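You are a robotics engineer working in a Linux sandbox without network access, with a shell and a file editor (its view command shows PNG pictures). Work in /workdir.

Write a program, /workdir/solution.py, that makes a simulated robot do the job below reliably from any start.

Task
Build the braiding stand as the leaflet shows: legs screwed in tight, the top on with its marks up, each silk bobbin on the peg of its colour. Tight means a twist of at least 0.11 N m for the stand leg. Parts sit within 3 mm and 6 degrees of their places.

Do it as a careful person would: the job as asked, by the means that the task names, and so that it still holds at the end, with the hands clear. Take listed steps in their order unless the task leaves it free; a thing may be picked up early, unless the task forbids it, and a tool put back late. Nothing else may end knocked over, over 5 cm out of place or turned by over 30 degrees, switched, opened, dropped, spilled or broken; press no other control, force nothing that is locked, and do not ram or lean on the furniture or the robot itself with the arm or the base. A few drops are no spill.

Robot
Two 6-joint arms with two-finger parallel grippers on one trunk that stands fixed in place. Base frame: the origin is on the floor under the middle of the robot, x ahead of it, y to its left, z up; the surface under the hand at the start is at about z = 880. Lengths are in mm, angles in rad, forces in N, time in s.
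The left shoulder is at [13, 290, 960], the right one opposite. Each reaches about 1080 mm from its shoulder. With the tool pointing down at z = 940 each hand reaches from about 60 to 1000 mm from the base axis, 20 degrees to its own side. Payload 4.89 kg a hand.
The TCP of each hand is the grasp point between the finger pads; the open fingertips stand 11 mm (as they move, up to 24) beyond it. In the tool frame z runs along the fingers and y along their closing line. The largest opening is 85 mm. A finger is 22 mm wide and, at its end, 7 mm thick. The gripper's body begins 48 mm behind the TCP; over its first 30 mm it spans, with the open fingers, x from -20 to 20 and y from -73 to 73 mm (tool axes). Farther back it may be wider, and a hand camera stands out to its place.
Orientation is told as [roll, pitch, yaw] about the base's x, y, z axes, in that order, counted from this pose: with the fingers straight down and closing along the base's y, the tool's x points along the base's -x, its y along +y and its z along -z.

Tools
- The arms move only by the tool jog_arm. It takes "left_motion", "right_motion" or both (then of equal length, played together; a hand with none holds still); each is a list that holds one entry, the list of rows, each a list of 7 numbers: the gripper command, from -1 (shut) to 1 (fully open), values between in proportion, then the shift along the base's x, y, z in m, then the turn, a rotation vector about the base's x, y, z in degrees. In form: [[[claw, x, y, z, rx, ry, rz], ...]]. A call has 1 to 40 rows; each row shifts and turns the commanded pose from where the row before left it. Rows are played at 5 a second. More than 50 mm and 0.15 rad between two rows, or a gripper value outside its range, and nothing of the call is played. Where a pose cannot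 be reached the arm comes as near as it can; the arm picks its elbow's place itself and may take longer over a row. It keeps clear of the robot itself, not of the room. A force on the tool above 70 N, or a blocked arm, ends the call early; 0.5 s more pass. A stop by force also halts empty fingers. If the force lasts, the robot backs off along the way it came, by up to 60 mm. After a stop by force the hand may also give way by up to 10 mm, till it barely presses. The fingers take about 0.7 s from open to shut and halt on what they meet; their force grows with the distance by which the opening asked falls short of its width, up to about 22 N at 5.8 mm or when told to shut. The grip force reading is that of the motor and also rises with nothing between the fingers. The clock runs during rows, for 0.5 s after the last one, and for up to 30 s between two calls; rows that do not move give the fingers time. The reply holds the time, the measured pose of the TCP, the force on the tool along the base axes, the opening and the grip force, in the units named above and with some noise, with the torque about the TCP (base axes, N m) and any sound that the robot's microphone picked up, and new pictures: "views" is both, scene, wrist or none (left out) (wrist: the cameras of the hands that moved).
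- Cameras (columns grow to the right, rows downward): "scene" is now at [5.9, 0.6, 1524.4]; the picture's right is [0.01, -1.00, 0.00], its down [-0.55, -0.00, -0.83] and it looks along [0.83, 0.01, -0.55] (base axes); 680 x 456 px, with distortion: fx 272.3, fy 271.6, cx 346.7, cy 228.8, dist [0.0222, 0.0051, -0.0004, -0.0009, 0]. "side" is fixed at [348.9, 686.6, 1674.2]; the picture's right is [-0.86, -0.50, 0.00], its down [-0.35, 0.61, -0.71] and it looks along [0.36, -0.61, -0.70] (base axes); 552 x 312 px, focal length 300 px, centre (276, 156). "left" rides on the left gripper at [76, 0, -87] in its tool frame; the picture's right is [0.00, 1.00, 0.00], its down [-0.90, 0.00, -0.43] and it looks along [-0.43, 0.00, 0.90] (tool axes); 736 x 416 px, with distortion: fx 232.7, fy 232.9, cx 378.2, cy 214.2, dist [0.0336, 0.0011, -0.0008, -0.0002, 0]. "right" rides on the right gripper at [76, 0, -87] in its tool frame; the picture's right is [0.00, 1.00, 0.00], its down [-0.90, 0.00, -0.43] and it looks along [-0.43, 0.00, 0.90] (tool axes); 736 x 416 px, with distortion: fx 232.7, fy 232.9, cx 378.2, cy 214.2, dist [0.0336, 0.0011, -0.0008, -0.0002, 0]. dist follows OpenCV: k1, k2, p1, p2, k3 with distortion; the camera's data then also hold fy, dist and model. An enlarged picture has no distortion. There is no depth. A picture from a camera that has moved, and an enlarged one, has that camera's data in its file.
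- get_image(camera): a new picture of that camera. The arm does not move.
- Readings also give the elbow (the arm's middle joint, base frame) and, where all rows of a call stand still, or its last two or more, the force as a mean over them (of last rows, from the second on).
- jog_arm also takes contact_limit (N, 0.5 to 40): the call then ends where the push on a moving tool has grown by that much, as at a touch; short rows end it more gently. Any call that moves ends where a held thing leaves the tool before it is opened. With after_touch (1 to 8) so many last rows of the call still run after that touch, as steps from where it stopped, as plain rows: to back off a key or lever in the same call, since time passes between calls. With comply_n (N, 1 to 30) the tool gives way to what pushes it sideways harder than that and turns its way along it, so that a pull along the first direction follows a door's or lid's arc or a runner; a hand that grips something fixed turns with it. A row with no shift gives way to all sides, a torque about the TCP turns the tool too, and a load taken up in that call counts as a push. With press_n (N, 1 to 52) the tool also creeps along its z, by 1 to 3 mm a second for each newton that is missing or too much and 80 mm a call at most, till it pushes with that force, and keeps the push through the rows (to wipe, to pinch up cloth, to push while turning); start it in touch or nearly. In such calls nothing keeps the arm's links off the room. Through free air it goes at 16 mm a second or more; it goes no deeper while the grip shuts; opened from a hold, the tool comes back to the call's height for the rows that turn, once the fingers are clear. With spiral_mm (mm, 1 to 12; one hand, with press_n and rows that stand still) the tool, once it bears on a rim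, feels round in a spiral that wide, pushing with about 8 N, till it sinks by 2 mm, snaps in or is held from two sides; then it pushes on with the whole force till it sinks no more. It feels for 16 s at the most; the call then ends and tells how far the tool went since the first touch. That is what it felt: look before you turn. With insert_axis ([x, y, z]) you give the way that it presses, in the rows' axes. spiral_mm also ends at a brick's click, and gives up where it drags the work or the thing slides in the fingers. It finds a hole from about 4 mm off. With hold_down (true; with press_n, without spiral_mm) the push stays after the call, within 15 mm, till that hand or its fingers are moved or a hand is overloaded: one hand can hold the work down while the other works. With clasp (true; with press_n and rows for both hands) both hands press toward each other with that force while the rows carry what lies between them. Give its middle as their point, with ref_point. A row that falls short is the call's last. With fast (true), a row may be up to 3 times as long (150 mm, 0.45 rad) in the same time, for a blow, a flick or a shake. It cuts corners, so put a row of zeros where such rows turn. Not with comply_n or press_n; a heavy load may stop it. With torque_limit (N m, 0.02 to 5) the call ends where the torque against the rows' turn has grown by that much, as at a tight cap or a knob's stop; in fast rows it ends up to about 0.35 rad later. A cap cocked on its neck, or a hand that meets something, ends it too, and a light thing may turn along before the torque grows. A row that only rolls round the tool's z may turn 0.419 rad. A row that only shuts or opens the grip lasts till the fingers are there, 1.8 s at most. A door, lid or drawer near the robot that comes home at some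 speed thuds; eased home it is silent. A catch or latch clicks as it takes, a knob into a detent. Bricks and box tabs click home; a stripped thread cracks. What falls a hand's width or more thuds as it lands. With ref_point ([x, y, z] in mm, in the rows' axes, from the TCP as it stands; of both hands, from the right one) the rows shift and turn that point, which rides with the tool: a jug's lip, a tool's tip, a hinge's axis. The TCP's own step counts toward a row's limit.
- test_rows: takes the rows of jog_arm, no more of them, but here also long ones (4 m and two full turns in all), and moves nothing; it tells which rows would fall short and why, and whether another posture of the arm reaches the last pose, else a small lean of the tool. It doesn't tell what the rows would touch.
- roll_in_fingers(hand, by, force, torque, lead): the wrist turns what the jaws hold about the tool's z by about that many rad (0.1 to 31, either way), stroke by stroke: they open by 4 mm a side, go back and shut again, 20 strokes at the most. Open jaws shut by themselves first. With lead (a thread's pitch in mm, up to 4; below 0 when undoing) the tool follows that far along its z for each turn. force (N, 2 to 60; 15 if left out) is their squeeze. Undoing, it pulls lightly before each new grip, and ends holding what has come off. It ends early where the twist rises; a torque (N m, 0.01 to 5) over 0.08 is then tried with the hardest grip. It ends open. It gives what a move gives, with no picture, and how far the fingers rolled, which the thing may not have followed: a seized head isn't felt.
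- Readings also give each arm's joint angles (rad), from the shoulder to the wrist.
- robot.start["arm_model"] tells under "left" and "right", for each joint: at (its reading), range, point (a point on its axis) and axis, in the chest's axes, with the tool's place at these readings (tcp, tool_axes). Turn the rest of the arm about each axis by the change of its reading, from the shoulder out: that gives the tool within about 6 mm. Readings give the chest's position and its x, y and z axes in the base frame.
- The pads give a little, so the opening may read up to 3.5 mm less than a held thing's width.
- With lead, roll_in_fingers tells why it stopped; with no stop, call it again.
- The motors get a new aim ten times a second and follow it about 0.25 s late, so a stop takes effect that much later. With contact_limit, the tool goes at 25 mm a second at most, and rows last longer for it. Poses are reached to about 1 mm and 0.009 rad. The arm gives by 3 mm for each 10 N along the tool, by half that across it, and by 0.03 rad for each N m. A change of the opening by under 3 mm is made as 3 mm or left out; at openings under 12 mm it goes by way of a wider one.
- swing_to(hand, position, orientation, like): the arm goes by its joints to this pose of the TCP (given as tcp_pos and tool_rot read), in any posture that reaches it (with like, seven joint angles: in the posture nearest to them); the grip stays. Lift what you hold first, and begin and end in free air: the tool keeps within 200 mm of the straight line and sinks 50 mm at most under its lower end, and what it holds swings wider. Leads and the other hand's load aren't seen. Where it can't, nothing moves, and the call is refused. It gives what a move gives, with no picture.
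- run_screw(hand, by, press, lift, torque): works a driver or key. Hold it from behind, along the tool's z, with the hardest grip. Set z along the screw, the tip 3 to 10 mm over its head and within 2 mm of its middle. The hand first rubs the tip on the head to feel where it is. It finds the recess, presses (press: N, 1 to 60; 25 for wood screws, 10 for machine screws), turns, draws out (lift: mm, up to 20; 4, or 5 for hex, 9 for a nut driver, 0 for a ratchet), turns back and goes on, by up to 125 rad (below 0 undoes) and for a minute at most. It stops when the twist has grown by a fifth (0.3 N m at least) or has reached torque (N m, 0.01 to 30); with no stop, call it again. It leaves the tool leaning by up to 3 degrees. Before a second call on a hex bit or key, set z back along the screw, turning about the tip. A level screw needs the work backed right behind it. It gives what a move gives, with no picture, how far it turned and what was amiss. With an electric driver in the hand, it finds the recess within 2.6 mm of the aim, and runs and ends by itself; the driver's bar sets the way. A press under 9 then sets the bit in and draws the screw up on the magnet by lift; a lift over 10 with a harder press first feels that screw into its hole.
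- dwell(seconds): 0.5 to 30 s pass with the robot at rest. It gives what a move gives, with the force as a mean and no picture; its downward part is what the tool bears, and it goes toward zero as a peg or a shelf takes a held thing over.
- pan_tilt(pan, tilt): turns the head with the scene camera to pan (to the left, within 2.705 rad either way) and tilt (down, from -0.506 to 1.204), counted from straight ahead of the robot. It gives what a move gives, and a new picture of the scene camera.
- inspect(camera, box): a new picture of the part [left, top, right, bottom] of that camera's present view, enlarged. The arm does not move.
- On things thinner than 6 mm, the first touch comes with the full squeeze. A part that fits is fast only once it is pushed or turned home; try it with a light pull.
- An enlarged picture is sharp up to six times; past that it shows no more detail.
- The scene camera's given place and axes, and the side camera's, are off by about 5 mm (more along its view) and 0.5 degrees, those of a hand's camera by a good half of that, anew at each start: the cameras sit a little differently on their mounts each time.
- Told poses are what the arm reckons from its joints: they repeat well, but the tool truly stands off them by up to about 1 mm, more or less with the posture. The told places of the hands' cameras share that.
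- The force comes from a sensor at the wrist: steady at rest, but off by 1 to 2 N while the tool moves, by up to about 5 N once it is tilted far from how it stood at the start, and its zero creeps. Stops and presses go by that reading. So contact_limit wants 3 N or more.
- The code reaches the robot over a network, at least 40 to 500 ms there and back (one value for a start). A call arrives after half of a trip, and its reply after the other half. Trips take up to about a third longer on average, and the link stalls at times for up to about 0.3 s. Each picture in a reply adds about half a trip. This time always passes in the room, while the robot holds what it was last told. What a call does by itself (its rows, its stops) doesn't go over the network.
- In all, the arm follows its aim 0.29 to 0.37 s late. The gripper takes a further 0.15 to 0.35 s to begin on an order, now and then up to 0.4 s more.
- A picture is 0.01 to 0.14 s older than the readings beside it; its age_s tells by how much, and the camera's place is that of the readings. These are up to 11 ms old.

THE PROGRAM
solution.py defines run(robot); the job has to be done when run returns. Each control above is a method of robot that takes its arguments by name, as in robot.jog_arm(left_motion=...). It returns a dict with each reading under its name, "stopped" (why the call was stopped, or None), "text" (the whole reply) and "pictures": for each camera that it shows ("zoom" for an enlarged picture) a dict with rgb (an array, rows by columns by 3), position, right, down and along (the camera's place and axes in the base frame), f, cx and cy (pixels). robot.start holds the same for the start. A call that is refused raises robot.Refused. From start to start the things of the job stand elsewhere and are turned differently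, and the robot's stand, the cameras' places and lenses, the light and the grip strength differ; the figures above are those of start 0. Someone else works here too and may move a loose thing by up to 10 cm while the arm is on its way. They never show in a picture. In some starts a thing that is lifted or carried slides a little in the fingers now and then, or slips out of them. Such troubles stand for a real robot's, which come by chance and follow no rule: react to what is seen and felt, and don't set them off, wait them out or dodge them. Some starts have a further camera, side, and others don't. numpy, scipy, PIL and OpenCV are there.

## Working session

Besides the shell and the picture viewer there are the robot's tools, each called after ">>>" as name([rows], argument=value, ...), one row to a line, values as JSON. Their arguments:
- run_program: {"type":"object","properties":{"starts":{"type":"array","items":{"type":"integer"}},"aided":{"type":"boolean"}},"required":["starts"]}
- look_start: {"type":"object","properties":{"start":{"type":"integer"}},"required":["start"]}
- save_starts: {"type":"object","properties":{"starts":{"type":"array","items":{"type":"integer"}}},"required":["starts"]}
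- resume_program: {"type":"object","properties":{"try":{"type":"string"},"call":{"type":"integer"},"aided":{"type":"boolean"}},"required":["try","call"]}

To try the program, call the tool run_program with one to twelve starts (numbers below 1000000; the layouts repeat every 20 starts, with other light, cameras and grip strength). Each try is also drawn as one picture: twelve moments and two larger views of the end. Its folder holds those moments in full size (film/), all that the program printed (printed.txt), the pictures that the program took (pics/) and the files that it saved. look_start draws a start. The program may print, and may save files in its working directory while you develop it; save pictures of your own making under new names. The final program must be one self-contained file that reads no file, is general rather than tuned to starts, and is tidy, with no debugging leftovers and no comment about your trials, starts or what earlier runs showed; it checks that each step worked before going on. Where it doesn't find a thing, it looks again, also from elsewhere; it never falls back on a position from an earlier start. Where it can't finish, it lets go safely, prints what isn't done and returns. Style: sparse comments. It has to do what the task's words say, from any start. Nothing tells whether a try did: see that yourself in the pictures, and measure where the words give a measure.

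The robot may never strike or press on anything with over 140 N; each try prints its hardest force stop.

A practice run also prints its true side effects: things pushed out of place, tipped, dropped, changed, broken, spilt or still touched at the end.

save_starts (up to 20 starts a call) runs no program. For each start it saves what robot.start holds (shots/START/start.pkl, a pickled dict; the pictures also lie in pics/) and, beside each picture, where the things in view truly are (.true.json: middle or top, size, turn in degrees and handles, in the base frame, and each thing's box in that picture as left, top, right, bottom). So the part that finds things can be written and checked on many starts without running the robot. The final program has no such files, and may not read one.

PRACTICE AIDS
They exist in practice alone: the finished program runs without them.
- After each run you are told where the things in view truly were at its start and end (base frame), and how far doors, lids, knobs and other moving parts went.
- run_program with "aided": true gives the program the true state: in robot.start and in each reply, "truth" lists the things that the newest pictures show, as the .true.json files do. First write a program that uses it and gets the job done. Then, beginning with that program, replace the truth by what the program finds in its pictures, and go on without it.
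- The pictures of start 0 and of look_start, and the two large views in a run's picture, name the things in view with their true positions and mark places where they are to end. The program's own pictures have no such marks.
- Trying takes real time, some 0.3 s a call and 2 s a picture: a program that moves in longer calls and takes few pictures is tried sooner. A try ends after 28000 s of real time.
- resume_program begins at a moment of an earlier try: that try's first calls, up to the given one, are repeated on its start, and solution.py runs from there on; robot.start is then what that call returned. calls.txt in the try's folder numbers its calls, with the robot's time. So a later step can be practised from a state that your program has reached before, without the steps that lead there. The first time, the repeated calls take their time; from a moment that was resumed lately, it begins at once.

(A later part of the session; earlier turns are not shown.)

```bash
cd /workdir; grep -v ' jog ' runs/010_start5/out.txt | cut -c1-190
```

```text
   0    0.0 SURVEY
   4    6.3       locate base 0.82 moved 5.7 [605.9  15.8 917.4] tilt 0.0 yaw -0.1
   7    6.3       locate base 0.91 moved 1.4 [605.7  14.6 916.8] tilt 0.0 yaw -0.1
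   7    6.3       locate board 0.73 moved 35.1 [673.6  14.5 891.6] tilt 0.0 yaw -0.1
   7    6.3       locate leaflet 0.76 moved 7.9 [ 835.7 -128.2  879.9] tilt 0.0 yaw -0.2
   7    6.3       locate top 0.96 moved 4.7 [653.6 316.9 900.8] tilt 0.0 yaw -41.0 ERR [ 4.6 -0.1 -0.2] (tilt 0 yaw 139.0)
   7    6.3       locate top 0.97 moved 4.9 [654.  317.2 900.4] tilt 0.2 yaw -41.2 ERR [ 5.   0.2 -0.6] (tilt 0 yaw 139.0)
   7    6.3       locate top 0.26 moved 3.2 [556.7 102.8 924.8] tilt 0.0 yaw 3.0 ERR [ -92.3 -214.2   23.8] (tilt 0 yaw 139.0)
   7    6.3       locate top 0.26 moved 3.0 [556.5 103.  924.8] tilt 17.5 yaw 5.7 ERR [ -92.5 -214.    23.8] (tilt 0 yaw 139.0)
   7    6.3       locate top 0.29 moved 1.7 [561.3 291.  901.1] tilt 0.0 yaw 31.0 ERR [-87.7 -26.    0.1] (tilt 0 yaw 139.0)
   7    6.3       locate top 0.33 moved 13.0 [550.1 292.2 892.4] tilt 15.5 yaw 13.7 ERR [-98.9 -24.8  -8.6] (tilt 0 yaw 139.0)
   7    6.3       locate top 0.46 moved 6.7 [ 840.2 -232.5  887.7] tilt 0.0 yaw -10.0 ERR [ 191.2 -549.5  -13.3] (tilt 0 yaw 139.0)
   7    6.3       locate top 0.52 moved 2.2 [ 846.5 -234.   890.7] tilt 3.0 yaw -9.9 ERR [ 197.5 -551.   -10.3] (tilt 0 yaw 139.0)
   7    6.3       locate top 0.25 moved 6.0 [550.9 -75.8 925. ] tilt 0.0 yaw -5.0 ERR [ -98.1 -392.8   24. ] (tilt 0 yaw 139.0)
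   7    6.3       locate top 0.32 moved 2.3 [555.9 -77.6 923.2] tilt 28.9 yaw 6.2 ERR [ -93.1 -394.6   22.2] (tilt 0 yaw 139.0)
   7    6.3       locate top 0.31 moved 5.1 [561.5 -77.5 924.1] tilt 0.0 yaw -1.0 ERR [ -87.5 -394.5   23.1] (tilt 0 yaw 139.0)
   7    6.3       locate top 0.34 moved 9.3 [560.2 -75.3 918. ] tilt 17.3 yaw -14.1 ERR [ -88.8 -392.3   17. ] (tilt 0 yaw 139.0)
   7    6.3       locate top 0.46 moved 0.9 [510.3 -51.9 888.7] tilt 0.0 yaw -20.0 ERR [-138.7 -368.9  -12.3] (tilt 0 yaw 139.0)
   7    6.3       locate top 0.49 moved 5.4 [514.  -48.1 890.4] tilt 38.3 yaw 20.8 ERR [-135.  -365.1  -10.6] (tilt 0 yaw 139.0)
   7    6.3       locate top 0.27 moved 2.0 [645.3 -76.7 924.8] tilt 0.0 yaw 0.0 ERR [  -3.7 -393.7   23.8] (tilt 0 yaw 139.0)
   7    6.3       locate top 0.29 moved 19.7 [630.9 -84.4 911.7] tilt 20.6 yaw -8.1 ERR [ -18.1 -401.4   10.7] (tilt 0 yaw 139.0)
   7    6.3       locate red bobbin 0.38 moved 0.9 [851.5 338.7 900.1] tilt 0.0 yaw -0.0 ERR [126.5 169.7 -11.9] (tilt 0 yaw 142.0)
   7    6.3       locate red bobbin 0.38 moved 1.2 [851.1 338.7 900.7] tilt 2.0 yaw 0.0 ERR [126.1 169.7 -11.3] (tilt 0 yaw 142.0)
   7    6.3       locate red bobbin 0.30 moved 3.7 [544.7 109.9 931.4] tilt 88.1 yaw 22.4 ERR [-180.3  -59.1   19.4] (tilt 0 yaw 142.0)
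   7    6.3       locate red bobbin 0.38 moved 3.5 [800.8 322.6 906.7] tilt 110.5 yaw -148.5 ERR [ 75.8 153.6  -5.3] (tilt 0 yaw 142.0)
   7    6.3       locate red bobbin 0.89 moved 3.4 [719.7 -62.5 911.6] tilt 0.0 yaw 0.0 ERR [ 3.7 -0.5 -0.4] (tilt 0 yaw 50.0)
   7    6.3       locate red bobbin 0.89 moved 3.5 [719.5 -62.4 911.8] tilt 0.2 yaw 0.0 ERR [ 3.5 -0.4 -0.2] (tilt 0 yaw 50.0)
   7    6.3       locate red bobbin 0.43 moved 13.3 [700.  -59.4 918.5] tilt 52.8 yaw -5.4 ERR [-16.    2.6   6.5] (tilt 0 yaw 50.0)
   7    6.3       locate red bobbin 0.89 moved 3.4 [719.8 -62.5 911.6] tilt 0.0 yaw -0.0 ERR [ 3.8 -0.5 -0.4] (tilt 0 yaw 50.0)
   7    6.3       locate red bobbin 0.89 moved 3.3 [719.8 -62.5 911.6] tilt 0.3 yaw -0.0 ERR [ 3.8 -0.5 -0.4] (tilt 0 yaw 50.0)
   7    6.3       locate red bobbin 0.40 moved 4.0 [693.1 -60.7 912.1] tilt 81.8 yaw -1.5 ERR [-22.9   1.3   0.1] (tilt 0 yaw 50.0)
   7    6.3       locate red bobbin 0.31 moved 10.1 [705.3 -66.1 907.7] tilt 74.1 yaw 23.3 ERR [-10.7  -4.1  -4.3] (tilt 0 yaw 50.0)
   7    6.3       locate blue bobbin 0.30 moved 4.4 [612.8 113.6 931.5] tilt 80.3 yaw 19.1 ERR [-112.2  -55.4   19.5] (tilt 0 yaw 142.0)
   7    6.3       locate blue bobbin 0.27 moved 1.1 [639.2 118.3 935.9] tilt 0.0 yaw -0.0 ERR [-85.8 -50.7  23.9] (tilt 0 yaw 142.0)
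   7    6.3       locate blue bobbin 0.31 moved 7.7 [636.1 112.8 932.9] tilt 8.7 yaw 0.3 ERR [-88.9 -56.2  20.9] (tilt 0 yaw 142.0)
   7    6.3       locate blue bobbin 0.32 moved 4.5 [611.5 112.3 933.9] tilt 78.3 yaw 23.5 ERR [-113.5  -56.7   21.9] (tilt 0 yaw 142.0)
   7    6.3       locate blue bobbin 0.27 moved 0.9 [639.  118.5 935.7] tilt 0.0 yaw -0.0 ERR [-86.  -50.5  23.7] (tilt 0 yaw 142.0)
   7    6.3       locate blue bobbin 0.29 moved 7.3 [634.3 114.6 933. ] tilt 12.6 yaw 0.7 ERR [-90.7 -54.4  21. ] (tilt 0 yaw 142.0)
   7    6.3       locate blue bobbin 0.94 moved 1.9 [ 643.7 -283.2  912. ] tilt 0.0 yaw -0.0 ERR [ 2.7 -0.2 -0. ] (tilt 0 yaw 40.0)
   7    6.3       locate blue bobbin 0.95 moved 1.8 [ 643.4 -283.1  912.2] tilt 0.2 yaw -0.0 ERR [ 2.4 -0.1  0.2] (tilt 0 yaw 40.0)
   7    6.3       locate blue bobbin 0.33 moved 6.6 [ 622.5 -272.8  906.7] tilt 82.5 yaw 151.5 ERR [-18.5  10.2  -5.3] (tilt 0 yaw 40.0)
   7    6.3       locate blue bobbin 0.39 moved 16.7 [ 622.9 -276.1  907.7] tilt 83.3 yaw -9.3 ERR [-18.1   6.9  -4.3] (tilt 0 yaw 40.0)
   7    6.3       locate yellow bobbin 0.40 moved 3.6 [960.2 566.5 898.9] tilt 79.9 yaw 128.4 ERR [235.2 397.5 -13.1] (tilt 0 yaw 142.0)
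   7    6.3       locate yellow bobbin 0.38 moved 21.2 [983.1 580.5 880.7] tilt 83.2 yaw 144.5 ERR [258.1 411.5 -31.3] (tilt 0 yaw 142.0)
   7    6.3       locate yellow bobbin 0.32 moved 1.4 [933.  550.3 898.8] tilt 87.2 yaw 29.6 ERR [208.  381.3 -13.2] (tilt 0 yaw 142.0)
   7    6.3       locate yellow bobbin 0.91 moved 4.5 [788.8 -24.5 912.4] tilt 0.0 yaw 0.0 ERR [ 2.8 -0.5  0.4] (tilt 0 yaw -51.0)
   7    6.3       locate yellow bobbin 0.91 moved 4.2 [787.9 -24.5 913.1] tilt 0.2 yaw 0.0 ERR [ 1.9 -0.5  1.1] (tilt 0 yaw -51.0)
   7    6.3       locate yellow bobbin 0.36 moved 0.4 [631.1 -88.1 935.9] tilt 0.0 yaw -0.0 ERR [-84.9 -26.1  23.9] (tilt 0 yaw 50.0)
   7    6.3       locate yellow bobbin 0.36 moved 0.5 [630.8 -87.9 935.9] tilt 1.9 yaw 0.0 ERR [-85.2 -25.9  23.9] (tilt 0 yaw 50.0)
   7    6.3       locate yellow bobbin 0.43 moved 6.6 [765.5 -23.4 912.9] tilt 79.9 yaw -1.4 ERR [-20.5   0.6   0.9] (tilt 0 yaw -51.0)
   7    6.3       locate yellow bobbin 0.90 moved 5.1 [790.2 -24.6 911.3] tilt 0.0 yaw 0.0 ERR [ 4.2 -0.6 -0.7] (tilt 0 yaw -51.0)
   7    6.3       locate yellow bobbin 0.90 moved 4.4 [791.4 -24.7 910.4] tilt 0.6 yaw 0.0 ERR [ 5.4 -0.7 -1.6] (tilt 0 yaw -51.0)
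   7    6.3       locate yellow bobbin 0.38 moved 0.5 [630.8 -87.9 935.9] tilt 0.0 yaw 0.0 ERR [-85.2 -25.9  23.9] (tilt 0 yaw 50.0)
   7    6.3       locate yellow bobbin 0.39 moved 2.1 [630.9 -86.1 934.8] tilt 7.2 yaw -0.2 ERR [-85.1 -24.1  22.8] (tilt 0 yaw 50.0)
   7    6.3       locate yellow bobbin 0.42 moved 8.1 [ 935.9 -418.3  894.7] tilt 96.7 yaw -55.6 ERR [ 294.9 -135.3  -17.3] (tilt 0 yaw 40.0)
   7    6.3       locate green bobbin 0.92 moved 3.5 [729.1 168.6 911.9] tilt 0.0 yaw 0.0 ERR [ 4.1 -0.4 -0.1] (tilt 0 yaw 142.0)
   7    6.3       locate green bobbin 0.92 moved 3.9 [728.6 168.5 912.4] tilt 0.1 yaw 0.0 ERR [ 3.6 -0.5  0.4] (tilt 0 yaw 142.0)
   7    6.3       locate green bobbin 0.39 moved 7.2 [709.1 165.6 915.9] tilt 57.4 yaw -2.9 ERR [-15.9  -3.4   3.9] (tilt 0 yaw 142.0)
   7    6.3       locate green bobbin 0.92 moved 20.5 [728.6 168.5 912.4] tilt 0.0 yaw 0.0 ERR [ 3.6 -0.5  0.4] (tilt 0 yaw 142.0)
   7    6.3       locate green bobbin 0.92 moved 20.5 [727.9 168.3 913. ] tilt 0.1 yaw 0.0 ERR [ 2.9 -0.7  1. ] (tilt 0 yaw 142.0)
   7    6.3       locate green bobbin 0.93 moved 3.4 [729.2 168.7 911.8] tilt 0.0 yaw 0.0 ERR [ 4.2 -0.3 -0.2] (tilt 0 yaw 142.0)
   7    6.3       locate green bobbin 0.93 moved 3.6 [728.8 168.6 912.1] tilt 0.2 yaw 0.0 ERR [ 3.8 -0.4  0.1] (tilt 0 yaw 142.0)
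   7    6.3       locate green bobbin 0.46 moved 7.0 [711.1 165.2 914.2] tilt 49.9 yaw 4.3 ERR [-13.9  -3.8   2.2] (tilt 0 yaw 142.0)
   7    6.3       locate green bobbin 0.31 moved 1.5 [561.  -88.7 936.2] tilt 0.0 yaw -0.0 ERR [-155.   -26.7   24.2] (tilt 0 yaw 50.0)
   7    6.3       locate green bobbin 0.31 moved 2.4 [560.2 -88.5 936.8] tilt 1.2 yaw 0.0 ERR [-155.8  -26.5   24.8] (tilt 0 yaw 50.0)
   7    6.3       locate green bobbin 0.31 moved 1.4 [561.1 -88.7 936.1] tilt 0.0 yaw -0.0 ERR [-154.9  -26.7   24.1] (tilt 0 yaw 50.0)
   7    6.3       locate green bobbin 0.34 moved 3.5 [559.3 -88.3 937.8] tilt 1.4 yaw -0.0 ERR [-156.7  -26.3   25.8] (tilt 0 yaw 50.0)
   7    6.3       locate green bobbin 0.28 moved 4.9 [538.6 -84.7 935.7] tilt 87.1 yaw 3.3 ERR [-177.4  -22.7   23.7] (tilt 0 yaw 50.0)
   7    6.3       locate green bobbin 0.32 moved 17.3 [545.7 -78.9 929.4] tilt 91.7 yaw -32.3 ERR [-170.3  -16.9   17.4] (tilt 0 yaw 50.0)
   7    6.3   CALIBRATE left
  13   24.2       locate base 0.93 moved 4.4 [602.3  17.  918.4] tilt 0.0 yaw 0.1 ERR [0.3 2.  1.4] (tilt 0 yaw -90.0)
  13   24.2       locate base 0.92 moved 1.9 [604.2  14.7 918. ] tilt 0.0 yaw 0.0 ERR [ 2.2 -0.3  1. ] (tilt 0 yaw -90.0)
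  13   24.2       locate base 0.94 moved 4.8 [601.6  16.6 918.5] tilt 0.0 yaw 0.0 ERR [-0.4  1.6  1.5] (tilt 0 yaw -90.0)
  13   24.2    mount [-1.05  1.05  1.16  0.31 -0.22  0.25] [602.6  15.2 917.5] tilt 0.0 yaw -0.2 ERR [0.6 0.2 0.5] (tilt 0 yaw -90.0)
  13   24.2   CALIBRATE right
  20   40.9       locate base 0.92 moved 2.3 [602.   14.3 919.6] tilt 0.0 yaw 0.4 ERR [ 0.  -0.7  2.6] (tilt 0 yaw -90.0)
  20   40.9       locate base 0.94 moved 2.1 [602.7  16.8 918.9] tilt 0.0 yaw 0.4 ERR [0.7 1.8 1.9] (tilt 0 yaw -90.0)
  20   40.9       locate base 0.93 moved 2.1 [601.7  14.6 919.4] tilt 0.0 yaw 0.4 ERR [-0.3 -0.4  2.4] (tilt 0 yaw -90.0)
  20   40.9    mount [ 0.26 -0.2   1.    0.17  0.    0.64] [601.9  15.8 918.3] tilt 0.0 yaw -0.2 ERR [-0.1  0.8  1.3] (tilt 0 yaw -90.0)
  20   40.9       locate board 0.73 moved 0.7 [669.8  14.9 893. ] tilt 0.0 yaw -0.2
  20   40.9       locate leaflet 0.75 moved 8.0 [ 831.8 -127.8  881.3] tilt 0.0 yaw -0.3
  20   40.9       locate top 0.97 moved 1.3 [650.9 318.  901.6] tilt 0.0 yaw -41.5 ERR [1.9 1.  0.6] (tilt 0 yaw 139.0)
  20   40.9       locate red bobbin 0.90 moved 0.7 [715.3 -61.6 913.4] tilt 0.0 yaw -0.0 ERR [-0.7  0.4  1.4] (tilt 0 yaw 50.0)
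  20   40.9       locate blue bobbin 0.95 moved 0.9 [ 639.1 -282.2  913.8] tilt 0.0 yaw -0.0 ERR [-1.9  0.8  1.8] (tilt 0 yaw 40.0)
  20   40.9       locate yellow bobbin 0.91 moved 0.9 [784.3 -23.9 914.2] tilt 0.0 yaw 0.0 ERR [-1.7  0.1  2.2] (tilt 0 yaw -51.0)
  20   40.9       locate green bobbin 0.93 moved 0.8 [725.  169.3 913.7] tilt 0.0 yaw 0.0 ERR [0.  0.3 1.7] (tilt 0 yaw 142.0)
  20   40.9 FIT_LEG [-37.  37.   0.]
  20   40.9   PICK leg
  21   45.2   SIGHT right leg
  22   45.2       locate leg 0.76 moved 1.7 [ 770.3 -174.3  989.3] tilt 0.1 yaw -0.2 ERR [0.3 0.7 1.3] (tilt 0 yaw -90.0)
  24   49.9       locate leg 0.77 moved 0.3 [ 770.  -174.3  989.3] tilt 0.1 yaw -0.2 ERR [0.  0.7 1.3] (tilt 0 yaw -90.0)
  25   52.1    picked right lean 0 grip [ -0.74  -0.59 124.68]
  26   53.7   SIGHT_LOAD right
  27   53.7       locate leg 0.72 moved 0.8 [ 770.9 -173.9 1019.3] tilt 0.3 yaw -0.2 ERR [-0.1  0.1  1.3] (tilt 0 yaw -90.0)
  27   53.7    grip [ -0.81  -0.45 124.56] [ 0.    0.01 -1.  ]
  27   53.7   SET_DOWN right base
  28   57.0   SIGHT_LOAD right
  29   57.0       locate leg 0.91 moved 0.1 [ 564.7   53.  1030.6] tilt 0.5 yaw 60.0 ERR [-0.3  0.   1.6] (tilt 0 yaw -30.0)
  29   57.0    grip [ -0.61  -0.49 124.56] [ 0.    0.01 -1.  ]
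  30   57.0   SIGHT_BASE right
  30   57.0       locate base 0.93 moved 0.6 [601.6  15.2 918.1] tilt 0.0 yaw -0.3 ERR [-0.4  0.2  1.1] (tilt 0 yaw -90.0)
  31   60.7   SCREW right leg [-37.  37.   0.]
  48  114.9   LET_GO right leg
  52  118.0   SIGHT_BASE right
  52  118.0       locate base 0.91 moved 0.5 [602.1  15.2 918.3] tilt 0.0 yaw -0.2 ERR [0.1 0.2 1.3] (tilt 0 yaw -90.0)
  52  118.0       locate leg 0.86 moved 0.3 [565.1  52.4 995.3] tilt 0.2 yaw -0.3 ERR [0.1 0.4 1.3] (tilt 0 yaw -22.0)
  52  118.0 FIT_LEG [37. 37.  0.]
  52  118.0   PICK leg
  53  121.8   SIGHT right leg
  54  121.8       locate leg 0.70 moved 2.0 [ 770.5 -234.3  989. ] tilt 0.1 yaw -0.2 ERR [0.5 0.7 1. ] (tilt 0 yaw -90.0)
  56  126.5       locate leg 0.71 moved 0.3 [ 770.3 -234.4  989.3] tilt 0.1 yaw -0.2 ERR [0.3 0.6 1.3] (tilt 0 yaw -90.0)
  57  128.3    picked right lean 0 grip [ -0.66  -0.89 124.93]
  58  129.8   SIGHT_LOAD right
  59  129.8       locate leg 0.70 moved 1.0 [ 770.9 -234.  1019.2] tilt 0.0 yaw -0.3 ERR [-0.1 -0.   1.2] (tilt 0 yaw -90.0)
  59  129.8    grip [ -0.52  -0.49 124.47] [ 0.    0.01 -1.  ]
  59  129.8   SET_DOWN right base
  60  133.6   SIGHT_LOAD right
  61  133.6       locate leg 0.89 moved 0.1 [ 639.7   51.6 1030.1] tilt 0.0 yaw 74.7 ERR [-0.3  0.6  1.1] (tilt 0 yaw -15.0)
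  61  133.6    grip [ -0.32  -0.56 124.47] [ 0.    0.01 -1.  ]
  62  133.6   SIGHT_BASE right
  62  133.6       locate base 0.89 moved 0.7 [601.7  15.7 918. ] tilt 0.0 yaw -0.2 ERR [-0.3  0.7  1. ] (tilt 0 yaw -90.0)
  63  137.2   SCREW right leg [37. 37.  0.]
  80  189.8   LET_GO right leg
  84  193.1   SIGHT_BASE right
  84  193.1       locate base 0.95 moved 0.6 [602.1  15.8 918.3] tilt 0.0 yaw -0.2 ERR [0.1 0.8 1.3] (tilt 0 yaw -90.0)
  84  193.1       locate leg 0.87 moved 0.6 [639.1  52.8 995.5] tilt 0.2 yaw -0.2 ERR [ 0.1 -0.2  1.5] (tilt 0 yaw -10.0)
  84  193.1 FIT_LEG [-37. -37.   0.]
  84  193.1   PICK leg
  85  196.7   SIGHT right leg
  86  196.7       locate leg 0.71 moved 2.1 [ 770.4 -294.4  989.3] tilt 0.1 yaw -0.2 ERR [0.4 0.6 1.3] (tilt 0 yaw -90.0)
  88  201.6       locate leg 0.72 moved 0.6 [ 769.9 -294.3  989.2] tilt 0.1 yaw -0.2 ERR [-0.1  0.7  1.2] (tilt 0 yaw -90.0)
  89  203.7    picked right lean 0 grip [  0.52  -0.68 124.2 ]
  90  205.2   SIGHT_LOAD right
  91  205.2       locate leg 0.54 moved 3.2 [ 770.4 -292.7 1016.3] tilt 1.0 yaw -0.2 ERR [-0.6  1.3 10.3] (tilt 0 yaw -90.0)
  91  205.2    grip [  2.95   1.15 126.8 ] [-0.02 -0.01 -1.  ]
  91  205.2   SET_DOWN right base
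  92  209.4   SIGHT_LOAD right
  93  209.4       locate leg 0.90 moved 9.4 [ 565.5  -20.5 1021. ] tilt 1.0 yaw 89.6 ERR [-0.5 -0.5  1. ] (tilt 1 yaw 0.0)
  93  209.4    grip [  0.43   1.12 136.12] [-0.   -0.01 -1.  ]
  94  209.4   SIGHT_BASE right
  94  209.4       locate base 0.92 moved 0.4 [602.1  15.5 918. ] tilt 0.0 yaw -0.2 ERR [0.1 0.5 1. ] (tilt 0 yaw -90.0)
  95  211.1   SIGHT_LOAD right
  96  211.1       locate leg 0.90 moved 0.4 [ 565.3  -21.2 1029.8] tilt 0.5 yaw 90.1 ERR [ 0.3 -0.2  0.8] (tilt 0 yaw 0.0)
  96  211.1    grip [  0.37   1.09 136.43] [-0.   -0.01 -1.  ]
  97  211.1   SIGHT_BASE right
  97  211.1       locate base 0.92 moved 0.2 [602.   15.6 918.2] tilt 0.0 yaw -0.2 ERR [-0.   0.6  1.2] (tilt 0 yaw -90.0)
  98  214.6   SCREW right leg [-37. -37.   0.]
 115  267.9   LET_GO right leg
 119  271.0   SIGHT_BASE right
 119  271.0       locate base 0.87 moved 0.5 [602.4  15.6 918.5] tilt 0.0 yaw -0.3 ERR [ 0.4 -0.4  1.5] (tilt 0 yaw -90.0)
< truncated lines 152-168 >
... 37. -37.   0.]
 147  344.9   LET_GO right leg
 151  348.2   SIGHT_BASE right
 151  348.2       locate base 0.84 moved 0.6 [602.5  16.2 918.5] tilt 0.0 yaw -0.2 ERR [0.5 0.2 1.5] (tilt 0 yaw -90.0)
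 151  348.2       locate leg 0.88 moved 0.5 [639.4 -21.1 995.3] tilt 0.2 yaw -0.3 ERR [ 0.4 -0.1  1.3] (tilt 0 yaw -54.0)
 151  348.2 FIT top
 151  348.2   PICK top
 153  355.7   SIGHT left top
 154  355.7       locate top 0.94 moved 1.4 [649.7 317.3 901.7] tilt 0.1 yaw -41.5 ERR [0.7 0.3 0.7] (tilt 0 yaw 139.0)
 156  359.0       locate top 0.88 moved 0.2 [649.6 317.1 901.7] tilt 0.1 yaw -41.5 ERR [0.6 0.1 0.7] (tilt 0 yaw 139.0)
 157  361.5    picked left lean 0 grip [ 0.03 46.5   4.21]
 158  363.2   SIGHT_LOAD left
 159  363.2       locate top 0.91 moved 0.8 [649.5 317.9 943.3] tilt 0.0 yaw -41.2 ERR [ 0.5 -0.1  0.3] (tilt 0 yaw 139.0)
 159  363.2    grip [-0.01 47.04  4.76] [-0.  0. -1.]
 159  363.2   SET_DOWN left base
 159  363.2   SIGHT_LEGS left
 161  367.7       locate legs 0.90 moved 1.2 [602.6  16.1 917.4] tilt 0.0 yaw -0.2 ERR [0.6 0.1 0.4] (tilt 0 yaw -90.0)
 162  370.1   SIGHT_LOAD left
 163  370.1       locate top 0.84 moved 3.6 [ 602.2   16.4 1113.5] tilt 0.0 yaw -88.6 ERR [0.2 0.4 0.5] (tilt 0 yaw 92.0)
 163  370.1    grip [-0.05 46.94  8.35] [ 0.  0. -1.]
 164  373.6   LET_GO left top
 167  377.4   SIGHT_BASE left
 167  377.4       locate base 0.69 moved 0.6 [602.6  15.7 917.9] tilt 0.0 yaw -0.2 ERR [ 0.6 -0.3  0.9] (tilt 0 yaw -90.0)
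 167  377.4   SIGHT left top
 168  377.4       locate top 0.86 moved 1.3 [ 602.9   16.  1075.8] tilt 0.3 yaw -90.3 ERR [-0.1  0.   0.8] (tilt 0 yaw 90.0)
 168  377.4 FIT blue bobbin
 168  377.4   PICK blue bobbin
 170  385.9   SIGHT right blue bobbin
 171  385.9       locate blue bobbin 0.96 moved 1.4 [ 640.4 -282.1  913.4] tilt 0.2 yaw -0.0 ERR [-0.6  0.9  1.4] (tilt 0 yaw 40.0)
 173  389.6       locate blue bobbin 0.91 moved 0.1 [ 640.4 -282.2  913.4] tilt 0.2 yaw -0.0 ERR [-0.6  0.8  1.4] (tilt 0 yaw 40.0)
 174  391.6    picked right lean 22 grip [ 0.9   0.09 13.3 ]
 175  393.4   SIGHT_LOAD right
 176  393.4       locate blue bobbin 0.92 moved 0.4 [ 640.3 -282.2  960.7] tilt 0.6 yaw -0.0 ERR [-0.7  0.8  1.7] (tilt 0 yaw 40.0)
 176  393.4    grip [ 1.02  0.28 13.57] [-0.37 -0.   -0.93]
 176  393.4   SET_DOWN right base
 177  400.1   SIGHT_LOAD right
 178  400.1       locate blue bobbin 0.86 moved 0.0 [638.9 118.1 984.9] tilt 1.2 yaw -45.4 ERR [-0.1  1.1  0.9] (tilt 0 yaw -5.0)
 178  400.1    grip [ 1.05  0.28 13.56] [-0.37 -0.   -0.93]
 179  400.1   SIGHT_BASE right
 179  400.1       locate base 0.86 moved 1.4 [601.5  16.4 917.7] tilt 0.0 yaw -0.2 ERR [-0.5  0.4  0.7] (tilt 0 yaw -90.0)
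 180  404.4   LET_GO right blue bobbin
 183  407.7   SIGHT_BASE right
 183  407.7       locate base 0.86 moved 0.2 [601.4  16.5 917.5] tilt 0.0 yaw -0.2 ERR [-0.6  0.5  0.5] (tilt 0 yaw -90.0)
 183  407.7   SIGHT right blue bobbin
 184  407.7       locate blue bobbin 0.91 moved 0.1 [637.9 118.5 937.2] tilt 1.4 yaw -44.9 ERR [-0.1  1.5  1.2] (tilt 0 yaw -5.0)
 184  407.7 FIT red bobbin
 184  407.7   PICK red bobbin
 185  414.9   SIGHT right red bobbin
 186  414.9       locate red bobbin 0.95 moved 1.6 [716.8 -60.9 913.4] tilt 0.3 yaw 0.0 ERR [0.8 1.1 1.4] (tilt 0 yaw 50.0)
 188  418.6       locate red bobbin 0.94 moved 0.3 [716.8 -60.6 913.2] tilt 0.3 yaw 0.0 ERR [0.8 1.4 1.2] (tilt 0 yaw 50.0)
 189  421.0    picked right lean 22 grip [ 1.37 -0.63 12.71]
 190  422.8   SIGHT_LOAD right
 191  422.8       locate red bobbin 0.96 moved 1.2 [717.  -61.1 961.2] tilt 1.4 yaw 0.1 ERR [1.  0.9 1.2] (tilt 1 yaw 44.0)
 191  422.8    grip [ 0.63  0.24 12.99] [-0.36 -0.01 -0.93]
 191  422.8   SET_DOWN right base
 192  429.5   SIGHT_LOAD right
 193  429.5       locate red bobbin 0.88 moved 0.1 [565.4 118.2 984.8] tilt 1.3 yaw 60.1 ERR [-0.6  1.2  1.8] (tilt 0 yaw 104.0)
 193  429.5    grip [ 0.72  0.24 12.9 ] [-0.36 -0.01 -0.93]
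 194  429.5   SIGHT_BASE right
 194  429.5       locate base 0.79 moved 0.7 [601.6  16.2 918.1] tilt 0.0 yaw -0.2 ERR [-0.4  0.2  1.1] (tilt 0 yaw -90.0)
 195  433.7   LET_GO right red bobbin
 198  437.0   SIGHT_BASE right
 198  437.0       locate base 0.83 moved 0.4 [601.6  16.5 918.3] tilt 0.0 yaw -0.1 ERR [-0.4  0.5  1.3] (tilt 0 yaw -90.0)
 198  437.0   SIGHT right red bobbin
 199  437.0       locate red bobbin 0.88 moved 0.3 [566.  118.3 937.4] tilt 1.5 yaw 59.6 ERR [-0.   1.3  1.4] (tilt 0 yaw 104.0)
 199  437.0 FIT green bobbin
 199  437.0   PICK green bobbin
 201  447.7   SIGHT left green bobbin
 202  447.7       locate green bobbin 0.96 moved 0.9 [725.1 170.1 913.2] tilt 0.1 yaw 0.0 ERR [0.1 1.1 1.2] (tilt 0 yaw 142.0)
 204  452.3       locate green bobbin 0.92 moved 0.3 [724.9 169.9 913.1] tilt 0.2 yaw 0.0 ERR [-0.1  0.9  1.1] (tilt 0 yaw 142.0)
 205  454.3    picked left lean 22 grip [ 1.87  0.38 11.99]
 206  456.1   SIGHT_LOAD left
 207  456.1       locate green bobbin 0.89 moved 0.9 [724.7 170.  961. ] tilt 0.0 yaw 0.0 ERR [-0.3  1.   1. ] (tilt 0 yaw 142.0)
 207  456.1    grip [ 0.99  0.31 12.3 ] [-0.37 -0.   -0.93]
 207  456.1   SET_DOWN left base
 208  463.0   SIGHT_LOAD left
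 209  463.0       locate green bobbin 0.92 moved 0.0 [565.8 -86.1 984.4] tilt 0.0 yaw 74.8 ERR [-0.2 -0.1  1.4] (tilt 0 yaw -143.0)
 209  463.0    grip [ 1.02  0.3  12.3 ] [-0.37 -0.   -0.93]
 210  463.0   SIGHT_BASE left
 210  463.0       locate base 0.70 moved 1.8 [602.9  15.5 917.4] tilt 0.0 yaw -0.1 ERR [ 0.9 -0.5  0.4] (tilt 0 yaw -90.0)
 213  468.2   SIGHT_LOAD left
 214  468.2       locate green bobbin 0.93 moved 0.1 [566.2 -86.9 984.8] tilt 0.4 yaw 75.3 ERR [0.2 0.1 0.8] (tilt 0 yaw -143.0)
 214  468.2    grip [ 1.01  0.28 12.2 ] [-0.38 -0.01 -0.92]
 215  468.2   SIGHT_BASE left
 215  468.2       locate base 0.70 moved 0.2 [602.8  15.5 917.3] tilt 0.0 yaw -0.1 ERR [ 0.8 -0.5  0.3] (tilt 0 yaw -90.0)
 218  473.5   SIGHT_LOAD left
 219  473.5       locate green bobbin 0.91 moved 0.2 [566.9 -86.6 984.3] tilt 0.0 yaw 74.8 ERR [-0.1  0.4  0.3] (tilt 0 yaw -144.0)
 219  473.5    grip [ 0.87  0.3  12.29] [-0.39 -0.01 -0.92]
 220  473.5   SIGHT_BASE left
 220  473.5       locate base 0.71 moved 0.1 [602.9  15.4 917.2] tilt 0.0 yaw -0.1 ERR [ 0.9 -0.6  0.2] (tilt 0 yaw -90.0)
 221  478.3   LET_GO left green bobbin
 224  481.2   SIGHT_BASE left
 224  481.2       locate base 0.64 moved 0.4 [603.3  15.5 917.3] tilt 0.0 yaw -0.1 ERR [ 1.3 -0.5  0.3] (tilt 0 yaw -90.0)
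 224  481.2   SIGHT left green bobbin
 225  481.2       locate green bobbin 0.88 moved 0.7 [566.8 -86.7 937. ] tilt 0.0 yaw 74.7 ERR [0.8 0.3 1. ] (tilt 0 yaw -149.0)
 225  481.2 FIT yellow bobbin
 225  481.2   PICK yellow bobbin
 227  491.8   SIGHT right yellow bobbin
 228  491.8       locate yellow bobbin 0.93 moved 1.1 [785.1 -24.4 913.5] tilt 0.1 yaw 0.0 ERR [-0.9 -0.4  1.5] (tilt 0 yaw -51.0)
 230  495.5       locate yellow bobbin 0.87 moved 0.4 [785.5 -24.4 913.4] tilt 0.2 yaw 0.0 ERR [-0.5 -0.4  1.4] (tilt 0 yaw -51.0)
 231  498.1    picked right lean 22 grip [ 0.72  0.46 12.37]
 233  501.8 NOTE the yellow bobbin slipped out of the fingers
 233  501.8   RETREAT
 234  503.6   FIND yellow bobbin
 236  507.8       locate yellow bobbin 0.50 moved 4.7 [602.3 -84.  936.8] tilt 83.1 yaw 3.8 ERR [36.3  3.   0.8] (tilt 0 yaw -149.0)
 236  507.8       locate yellow bobbin 0.30 moved 5.2 [619.9 -85.7 935.6] tilt 0.0 yaw -0.0 ERR [53.9  1.3 -0.4] (tilt 0 yaw -149.0)
 236  507.8       locate yellow bobbin 0.35 moved 3.5 [625.6 -84.7 937.2] tilt 8.1 yaw -0.2 ERR [59.6  2.3  1.2] (tilt 0 yaw -149.0)
 236  507.8       locate yellow bobbin 0.31 moved 25.7 [603.5 -82.8 921.7] tilt 91.5 yaw -90.0 ERR [ 37.5   4.2 -14.3] (tilt 0 yaw -149.0)
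 237  507.8       locate yellow bobbin 0.50 moved 1.8 [602.2 -86.2 934.7] tilt 88.0 yaw 3.2 ERR [36.2  0.8 -1.3] (tilt 0 yaw -149.0)
 237  507.8       locate yellow bobbin 0.30 moved 5.4 [619.6 -86.  935.5] tilt 0.0 yaw -0.0 ERR [53.6  1.  -0.5] (tilt 0 yaw -149.0)
 237  507.8       locate yellow bobbin 0.36 moved 1.8 [625.5 -86.3 936. ] tilt 7.3 yaw -0.2 ERR [59.5  0.7  0. ] (tilt 0 yaw -149.0)
 237  507.8       locate yellow bobbin 0.42 moved 16.6 [607.5 -81.3 935.1] tilt 98.6 yaw -19.2 ERR [41.5  5.7 -0.9] (tilt 0 yaw -149.0)
 238  507.8       locate yellow bobbin 0.47 moved 1.7 [602.3 -86.3 934.3] tilt 85.4 yaw 4.2 ERR [36.3  0.7 -1.7] (tilt 0 yaw -149.0)
 238  507.8       locate yellow bobbin 0.31 moved 3.5 [627.8 -86.7 936.7] tilt 0.0 yaw -0.0 ERR [61.8  0.3  0.7] (tilt 0 yaw -149.0)
 238  507.8       locate yellow bobbin 0.35 moved 1.8 [624.5 -86.1 936.3] tilt 6.1 yaw -0.2 ERR [58.5  0.9  0.3] (tilt 0 yaw -149.0)
 238  507.8       locate yellow bobbin 0.39 moved 3.5 [ 938.6 -414.9  897.7] tilt 92.5 yaw -28.0 ERR [ 148.6 -391.9  -14.3] (tilt 0 yaw -49.0)
 239  507.8       locate yellow bobbin 0.52 moved 2.3 [601.9 -85.8 935.1] tilt 87.2 yaw 2.8 ERR [35.9  1.2 -0.9] (tilt 0 yaw -149.0)
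 239  507.8       locate yellow bobbin 0.34 moved 0.9 [624.  -87.2 936. ] tilt 0.0 yaw 0.0 ERR [58.  -0.2 -0. ] (tilt 0 yaw -149.0)
 239  507.8       locate yellow bobbin 0.37 moved 1.6 [624.5 -86.3 936.4] tilt 5.8 yaw -0.2 ERR [58.5  0.7  0.4] (tilt 0 yaw -149.0)
 239  507.8       locate yellow bobbin 0.56 moved 19.3 [600.1 -83.7 938.3] tilt 83.3 yaw 5.3 ERR [34.1  3.3  2.3] (tilt 0 yaw -149.0)
 240  507.8       locate yellow bobbin 0.50 moved 1.7 [602.3 -86.3 934.4] tilt 83.6 yaw 4.7 ERR [36.3  0.7 -1.6] (tilt 0 yaw -149.0)
 240  507.8       locate yellow bobbin 0.33 moved 9.2 [615.5 -88.9 934.9] tilt 0.0 yaw 0.0 ERR [49.5 -1.9 -1.1] (tilt 0 yaw -149.0)
 240  507.8       locate yellow bobbin 0.36 moved 1.6 [625.3 -87.5 935. ] tilt 1.8 yaw -0.0 ERR [59.3 -0.5 -1. ] (tilt 0 yaw -149.0)
 240  507.8       locate yellow bobbin 0.47 moved 18.7 [601.4 -83.2 937.9] tilt 89.5 yaw 4.4 ERR [35.4  3.8  1.9] (tilt 0 yaw -149.0)
 241  507.8       locate yellow bobbin 0.43 moved 1.0 [957.7 567.2 899.5] tilt 87.6 yaw 119.8 ERR [319.7 450.2 -36.5] (tilt 0 yaw -5.0)
 241  507.8       locate yellow bobbin 0.42 moved 17.9 [978.9 581.1 884.6] tilt 74.5 yaw 145.1 ERR [340.9 464.1 -51.4] (tilt 0 yaw -5.0)
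 241  507.8       locate yellow bobbin 0.33 moved 5.7 [913.7 555.6 898.4] tilt 95.9 yaw -153.0 ERR [275.7 438.6 -37.6] (tilt 0 yaw -5.0)
 242  507.8       locate yellow bobbin 0.42 moved 2.8 [ 967.9 -534.7  901.3] tilt 0.0 yaw -0.0 ERR [ 177.9 -511.7  -10.7] (tilt 0 yaw -49.0)
 242  507.8       locate yellow bobbin 0.42 moved 3.1 [ 968.1 -535.3  900.6] tilt 0.1 yaw -0.0 ERR [ 178.1 -512.3  -11.4] (tilt 0 yaw -49.0)
 242  507.8       locate yellow bobbin 0.37 moved 7.2 [ 941.1 -406.2  895.3] tilt 82.0 yaw 146.3 ERR [ 151.1 -383.2  -16.7] (tilt 0 yaw -49.0)
 242  507.8       locate yellow bobbin 0.45 moved 2.9 [ 974.2 -405.3  901.6] tilt 103.9 yaw -66.6 ERR [ 184.2 -382.3  -10.4] (tilt 0 yaw -49.0)
 244  507.8       locate yellow bobbin 0.33 moved 8.5 [ 476.  -695.   905.8] tilt 76.1 yaw 127.8 ERR [ -90.  -608.   -30.2] (tilt 0 yaw -149.0)
 244  507.8       locate yellow bobbin 0.41 moved 5.4 [ 489.3 -710.   901.9] tilt 87.6 yaw 84.8 ERR [ -76.7 -623.   -34.1] (tilt 0 yaw -149.0)
 245  507.8       locate yellow bobbin 0.40 moved 1.5 [957.7 567.8 899.9] tilt 86.1 yaw 120.8 ERR [319.7 450.8 -36.1] (tilt 0 yaw -5.0)
 245  507.8       locate yellow bobbin 0.38 moved 19.1 [976.8 579.9 884.4] tilt 82.9 yaw 144.9 ERR [338.8 462.9 -51.6] (tilt 0 yaw -5.0)
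 245  507.8       locate yellow bobbin 0.32 moved 0.3 [916.4 550.6 899. ] tilt 91.3 yaw -151.3 ERR [278.4 433.6 -37. ] (tilt 0 yaw -5.0)
 248  515.6       locate yellow bobbin 0.42 moved 1.2 [961.6 572.6 900.7] tilt 0.0 yaw -0.0 ERR [323.6 455.6 -35.3] (tilt 0 yaw -5.0)
 248  515.6       locate yellow bobbin 0.47 moved 1.5 [961.  570.2 901.3] tilt 14.8 yaw -0.8 ERR [323.  453.2 -34.7] (tilt 0 yaw -5.0)
 248  515.6       locate yellow bobbin 0.42 moved 2.0 [934.8 562.  898.6] tilt 93.1 yaw -151.0 ERR [296.8 445.  -37.4] (tilt 0 yaw -5.0)
 251  523.6       locate yellow bobbin 0.44 moved 1.4 [ 930.6 -490.9  897.8] tilt 88.2 yaw 118.9 ERR [ 140.6 -467.9  -14.2] (tilt 0 yaw -49.0)
 251  523.6       locate yellow bobbin 0.42 moved 11.3 [ 937.6 -511.3  888.6] tilt 82.4 yaw 136.3 ERR [ 147.6 -488.3  -23.4] (tilt 0 yaw -49.0)
 251  523.6       locate yellow bobbin 0.45 moved 6.2 [959.  566.8 894.5] tilt 95.2 yaw -60.0 ERR [321.  449.8 -41.5] (tilt 0 yaw -5.0)
 254  530.6       locate yellow bobbin 0.83 moved 3.9 [790.9 -22.4 912.6] tilt 0.0 yaw -0.0 ERR [0.9 0.6 0.6] (tilt 0 yaw -49.0)
 254  530.6       locate yellow bobbin 0.83 moved 3.8 [791.1 -22.3 912.4] tilt 0.5 yaw -0.0 ERR [1.1 0.7 0.4] (tilt 0 yaw -49.0)
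 254  530.6       locate yellow bobbin 0.43 moved 2.2 [633.7 -92.2 932.4] tilt 88.9 yaw 149.6 ERR [67.7 -5.2 -3.6] (tilt 0 yaw -149.0)
 254  530.6       locate yellow bobbin 0.49 moved 5.3 [773.1 -32.1 912.7] tilt 62.3 yaw 28.9 ERR [-16.9  -9.1   0.7] (tilt 0 yaw -49.0)
 254  530.6 FIT yellow bobbin
 254  530.6   PICK yellow bobbin
 255  534.6   SIGHT right yellow bobbin
 256  534.6       locate yellow bobbin 0.94 moved 1.8 [789.6 -23.3 913.4] tilt 0.2 yaw 0.0 ERR [-0.4 -0.3  1.4] (tilt 0 yaw -49.0)
 258  538.3       locate yellow bobbin 0.88 moved 0.5 [790.  -23.3 913.2] tilt 0.2 yaw 0.0 ERR [-0.  -0.3  1.2] (tilt 0 yaw -49.0)
 259  540.3    picked right lean 22 grip [ 0.36  0.13 13.9 ]
 260  542.1   SIGHT_LOAD right
 261  542.1       locate yellow bobbin 0.90 moved 0.2 [790.  -23.  960.6] tilt 0.8 yaw 0.0 ERR [ 0.  -0.   0.6] (tilt 0 yaw -49.0)
 261  542.1    grip [ 0.41  0.3  13.85] [-0.37  0.   -0.93]
 261  542.1   SET_DOWN right base
 262  544.8   SIGHT_LOAD right
 263  544.8       locate yellow bobbin 0.93 moved 0.0 [638.7 -87.  984.1] tilt 1.2 yaw 29.5 ERR [-0.3 -1.   1.1] (tilt 0 yaw -20.0)
 263  544.8    grip [ 0.43  0.29 13.82] [-0.37  0.   -0.93]
 264  544.8   SIGHT_BASE right
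 264  544.8       locate base 0.78 moved 1.0 [602.5  15.1 917.8] tilt 0.0 yaw -0.2 ERR [ 0.5 -0.9  0.8] (tilt 0 yaw -90.0)
 265  548.9   LET_GO right yellow bobbin
 268  552.6   SIGHT_BASE right
 268  552.6       locate base 0.73 moved 0.3 [602.4  15.4 917.8] tilt 0.0 yaw -0.1 ERR [ 0.4 -0.6  0.8] (tilt 0 yaw -90.0)
 268  552.6   SIGHT right yellow bobbin
 269  552.6       locate yellow bobbin 0.90 moved 0.2 [638.7 -86.8 937.3] tilt 1.3 yaw 30.1 ERR [-0.3 -0.8  1.3] (tilt 0 yaw -19.0)
 269  552.6   REVIEW
 271  557.0       locate top 0.86 moved 1.2 [ 603.2   16.2 1075.7] tilt 0.0 yaw -90.1 ERR [0.2 0.2 0.7] (tilt 0 yaw 90.0)
 271  557.0       locate red bobbin 0.86 moved 0.6 [566.7 118.  936.8] tilt 0.2 yaw 59.9 ERR [0.7 1.  0.8] (tilt 0 yaw 104.0)
 271  557.0       locate blue bobbin 0.88 moved 1.1 [639.4 118.  936.5] tilt 0.2 yaw -45.1 ERR [1.4 1.  0.5] (tilt 0 yaw -5.0)
 271  557.0       locate yellow bobbin 0.86 moved 1.0 [638.4 -85.8 937. ] tilt 0.0 yaw 29.9 ERR [-0.6  0.2  1. ] (tilt 0 yaw -19.0)
 271  557.0       locate green bobbin 0.89 moved 0.6 [566.6 -86.2 936.4] tilt 0.2 yaw 74.9 ERR [0.6 0.8 0.4] (tilt 0 yaw -149.0)
 271  557.0   PUT_AWAY
```

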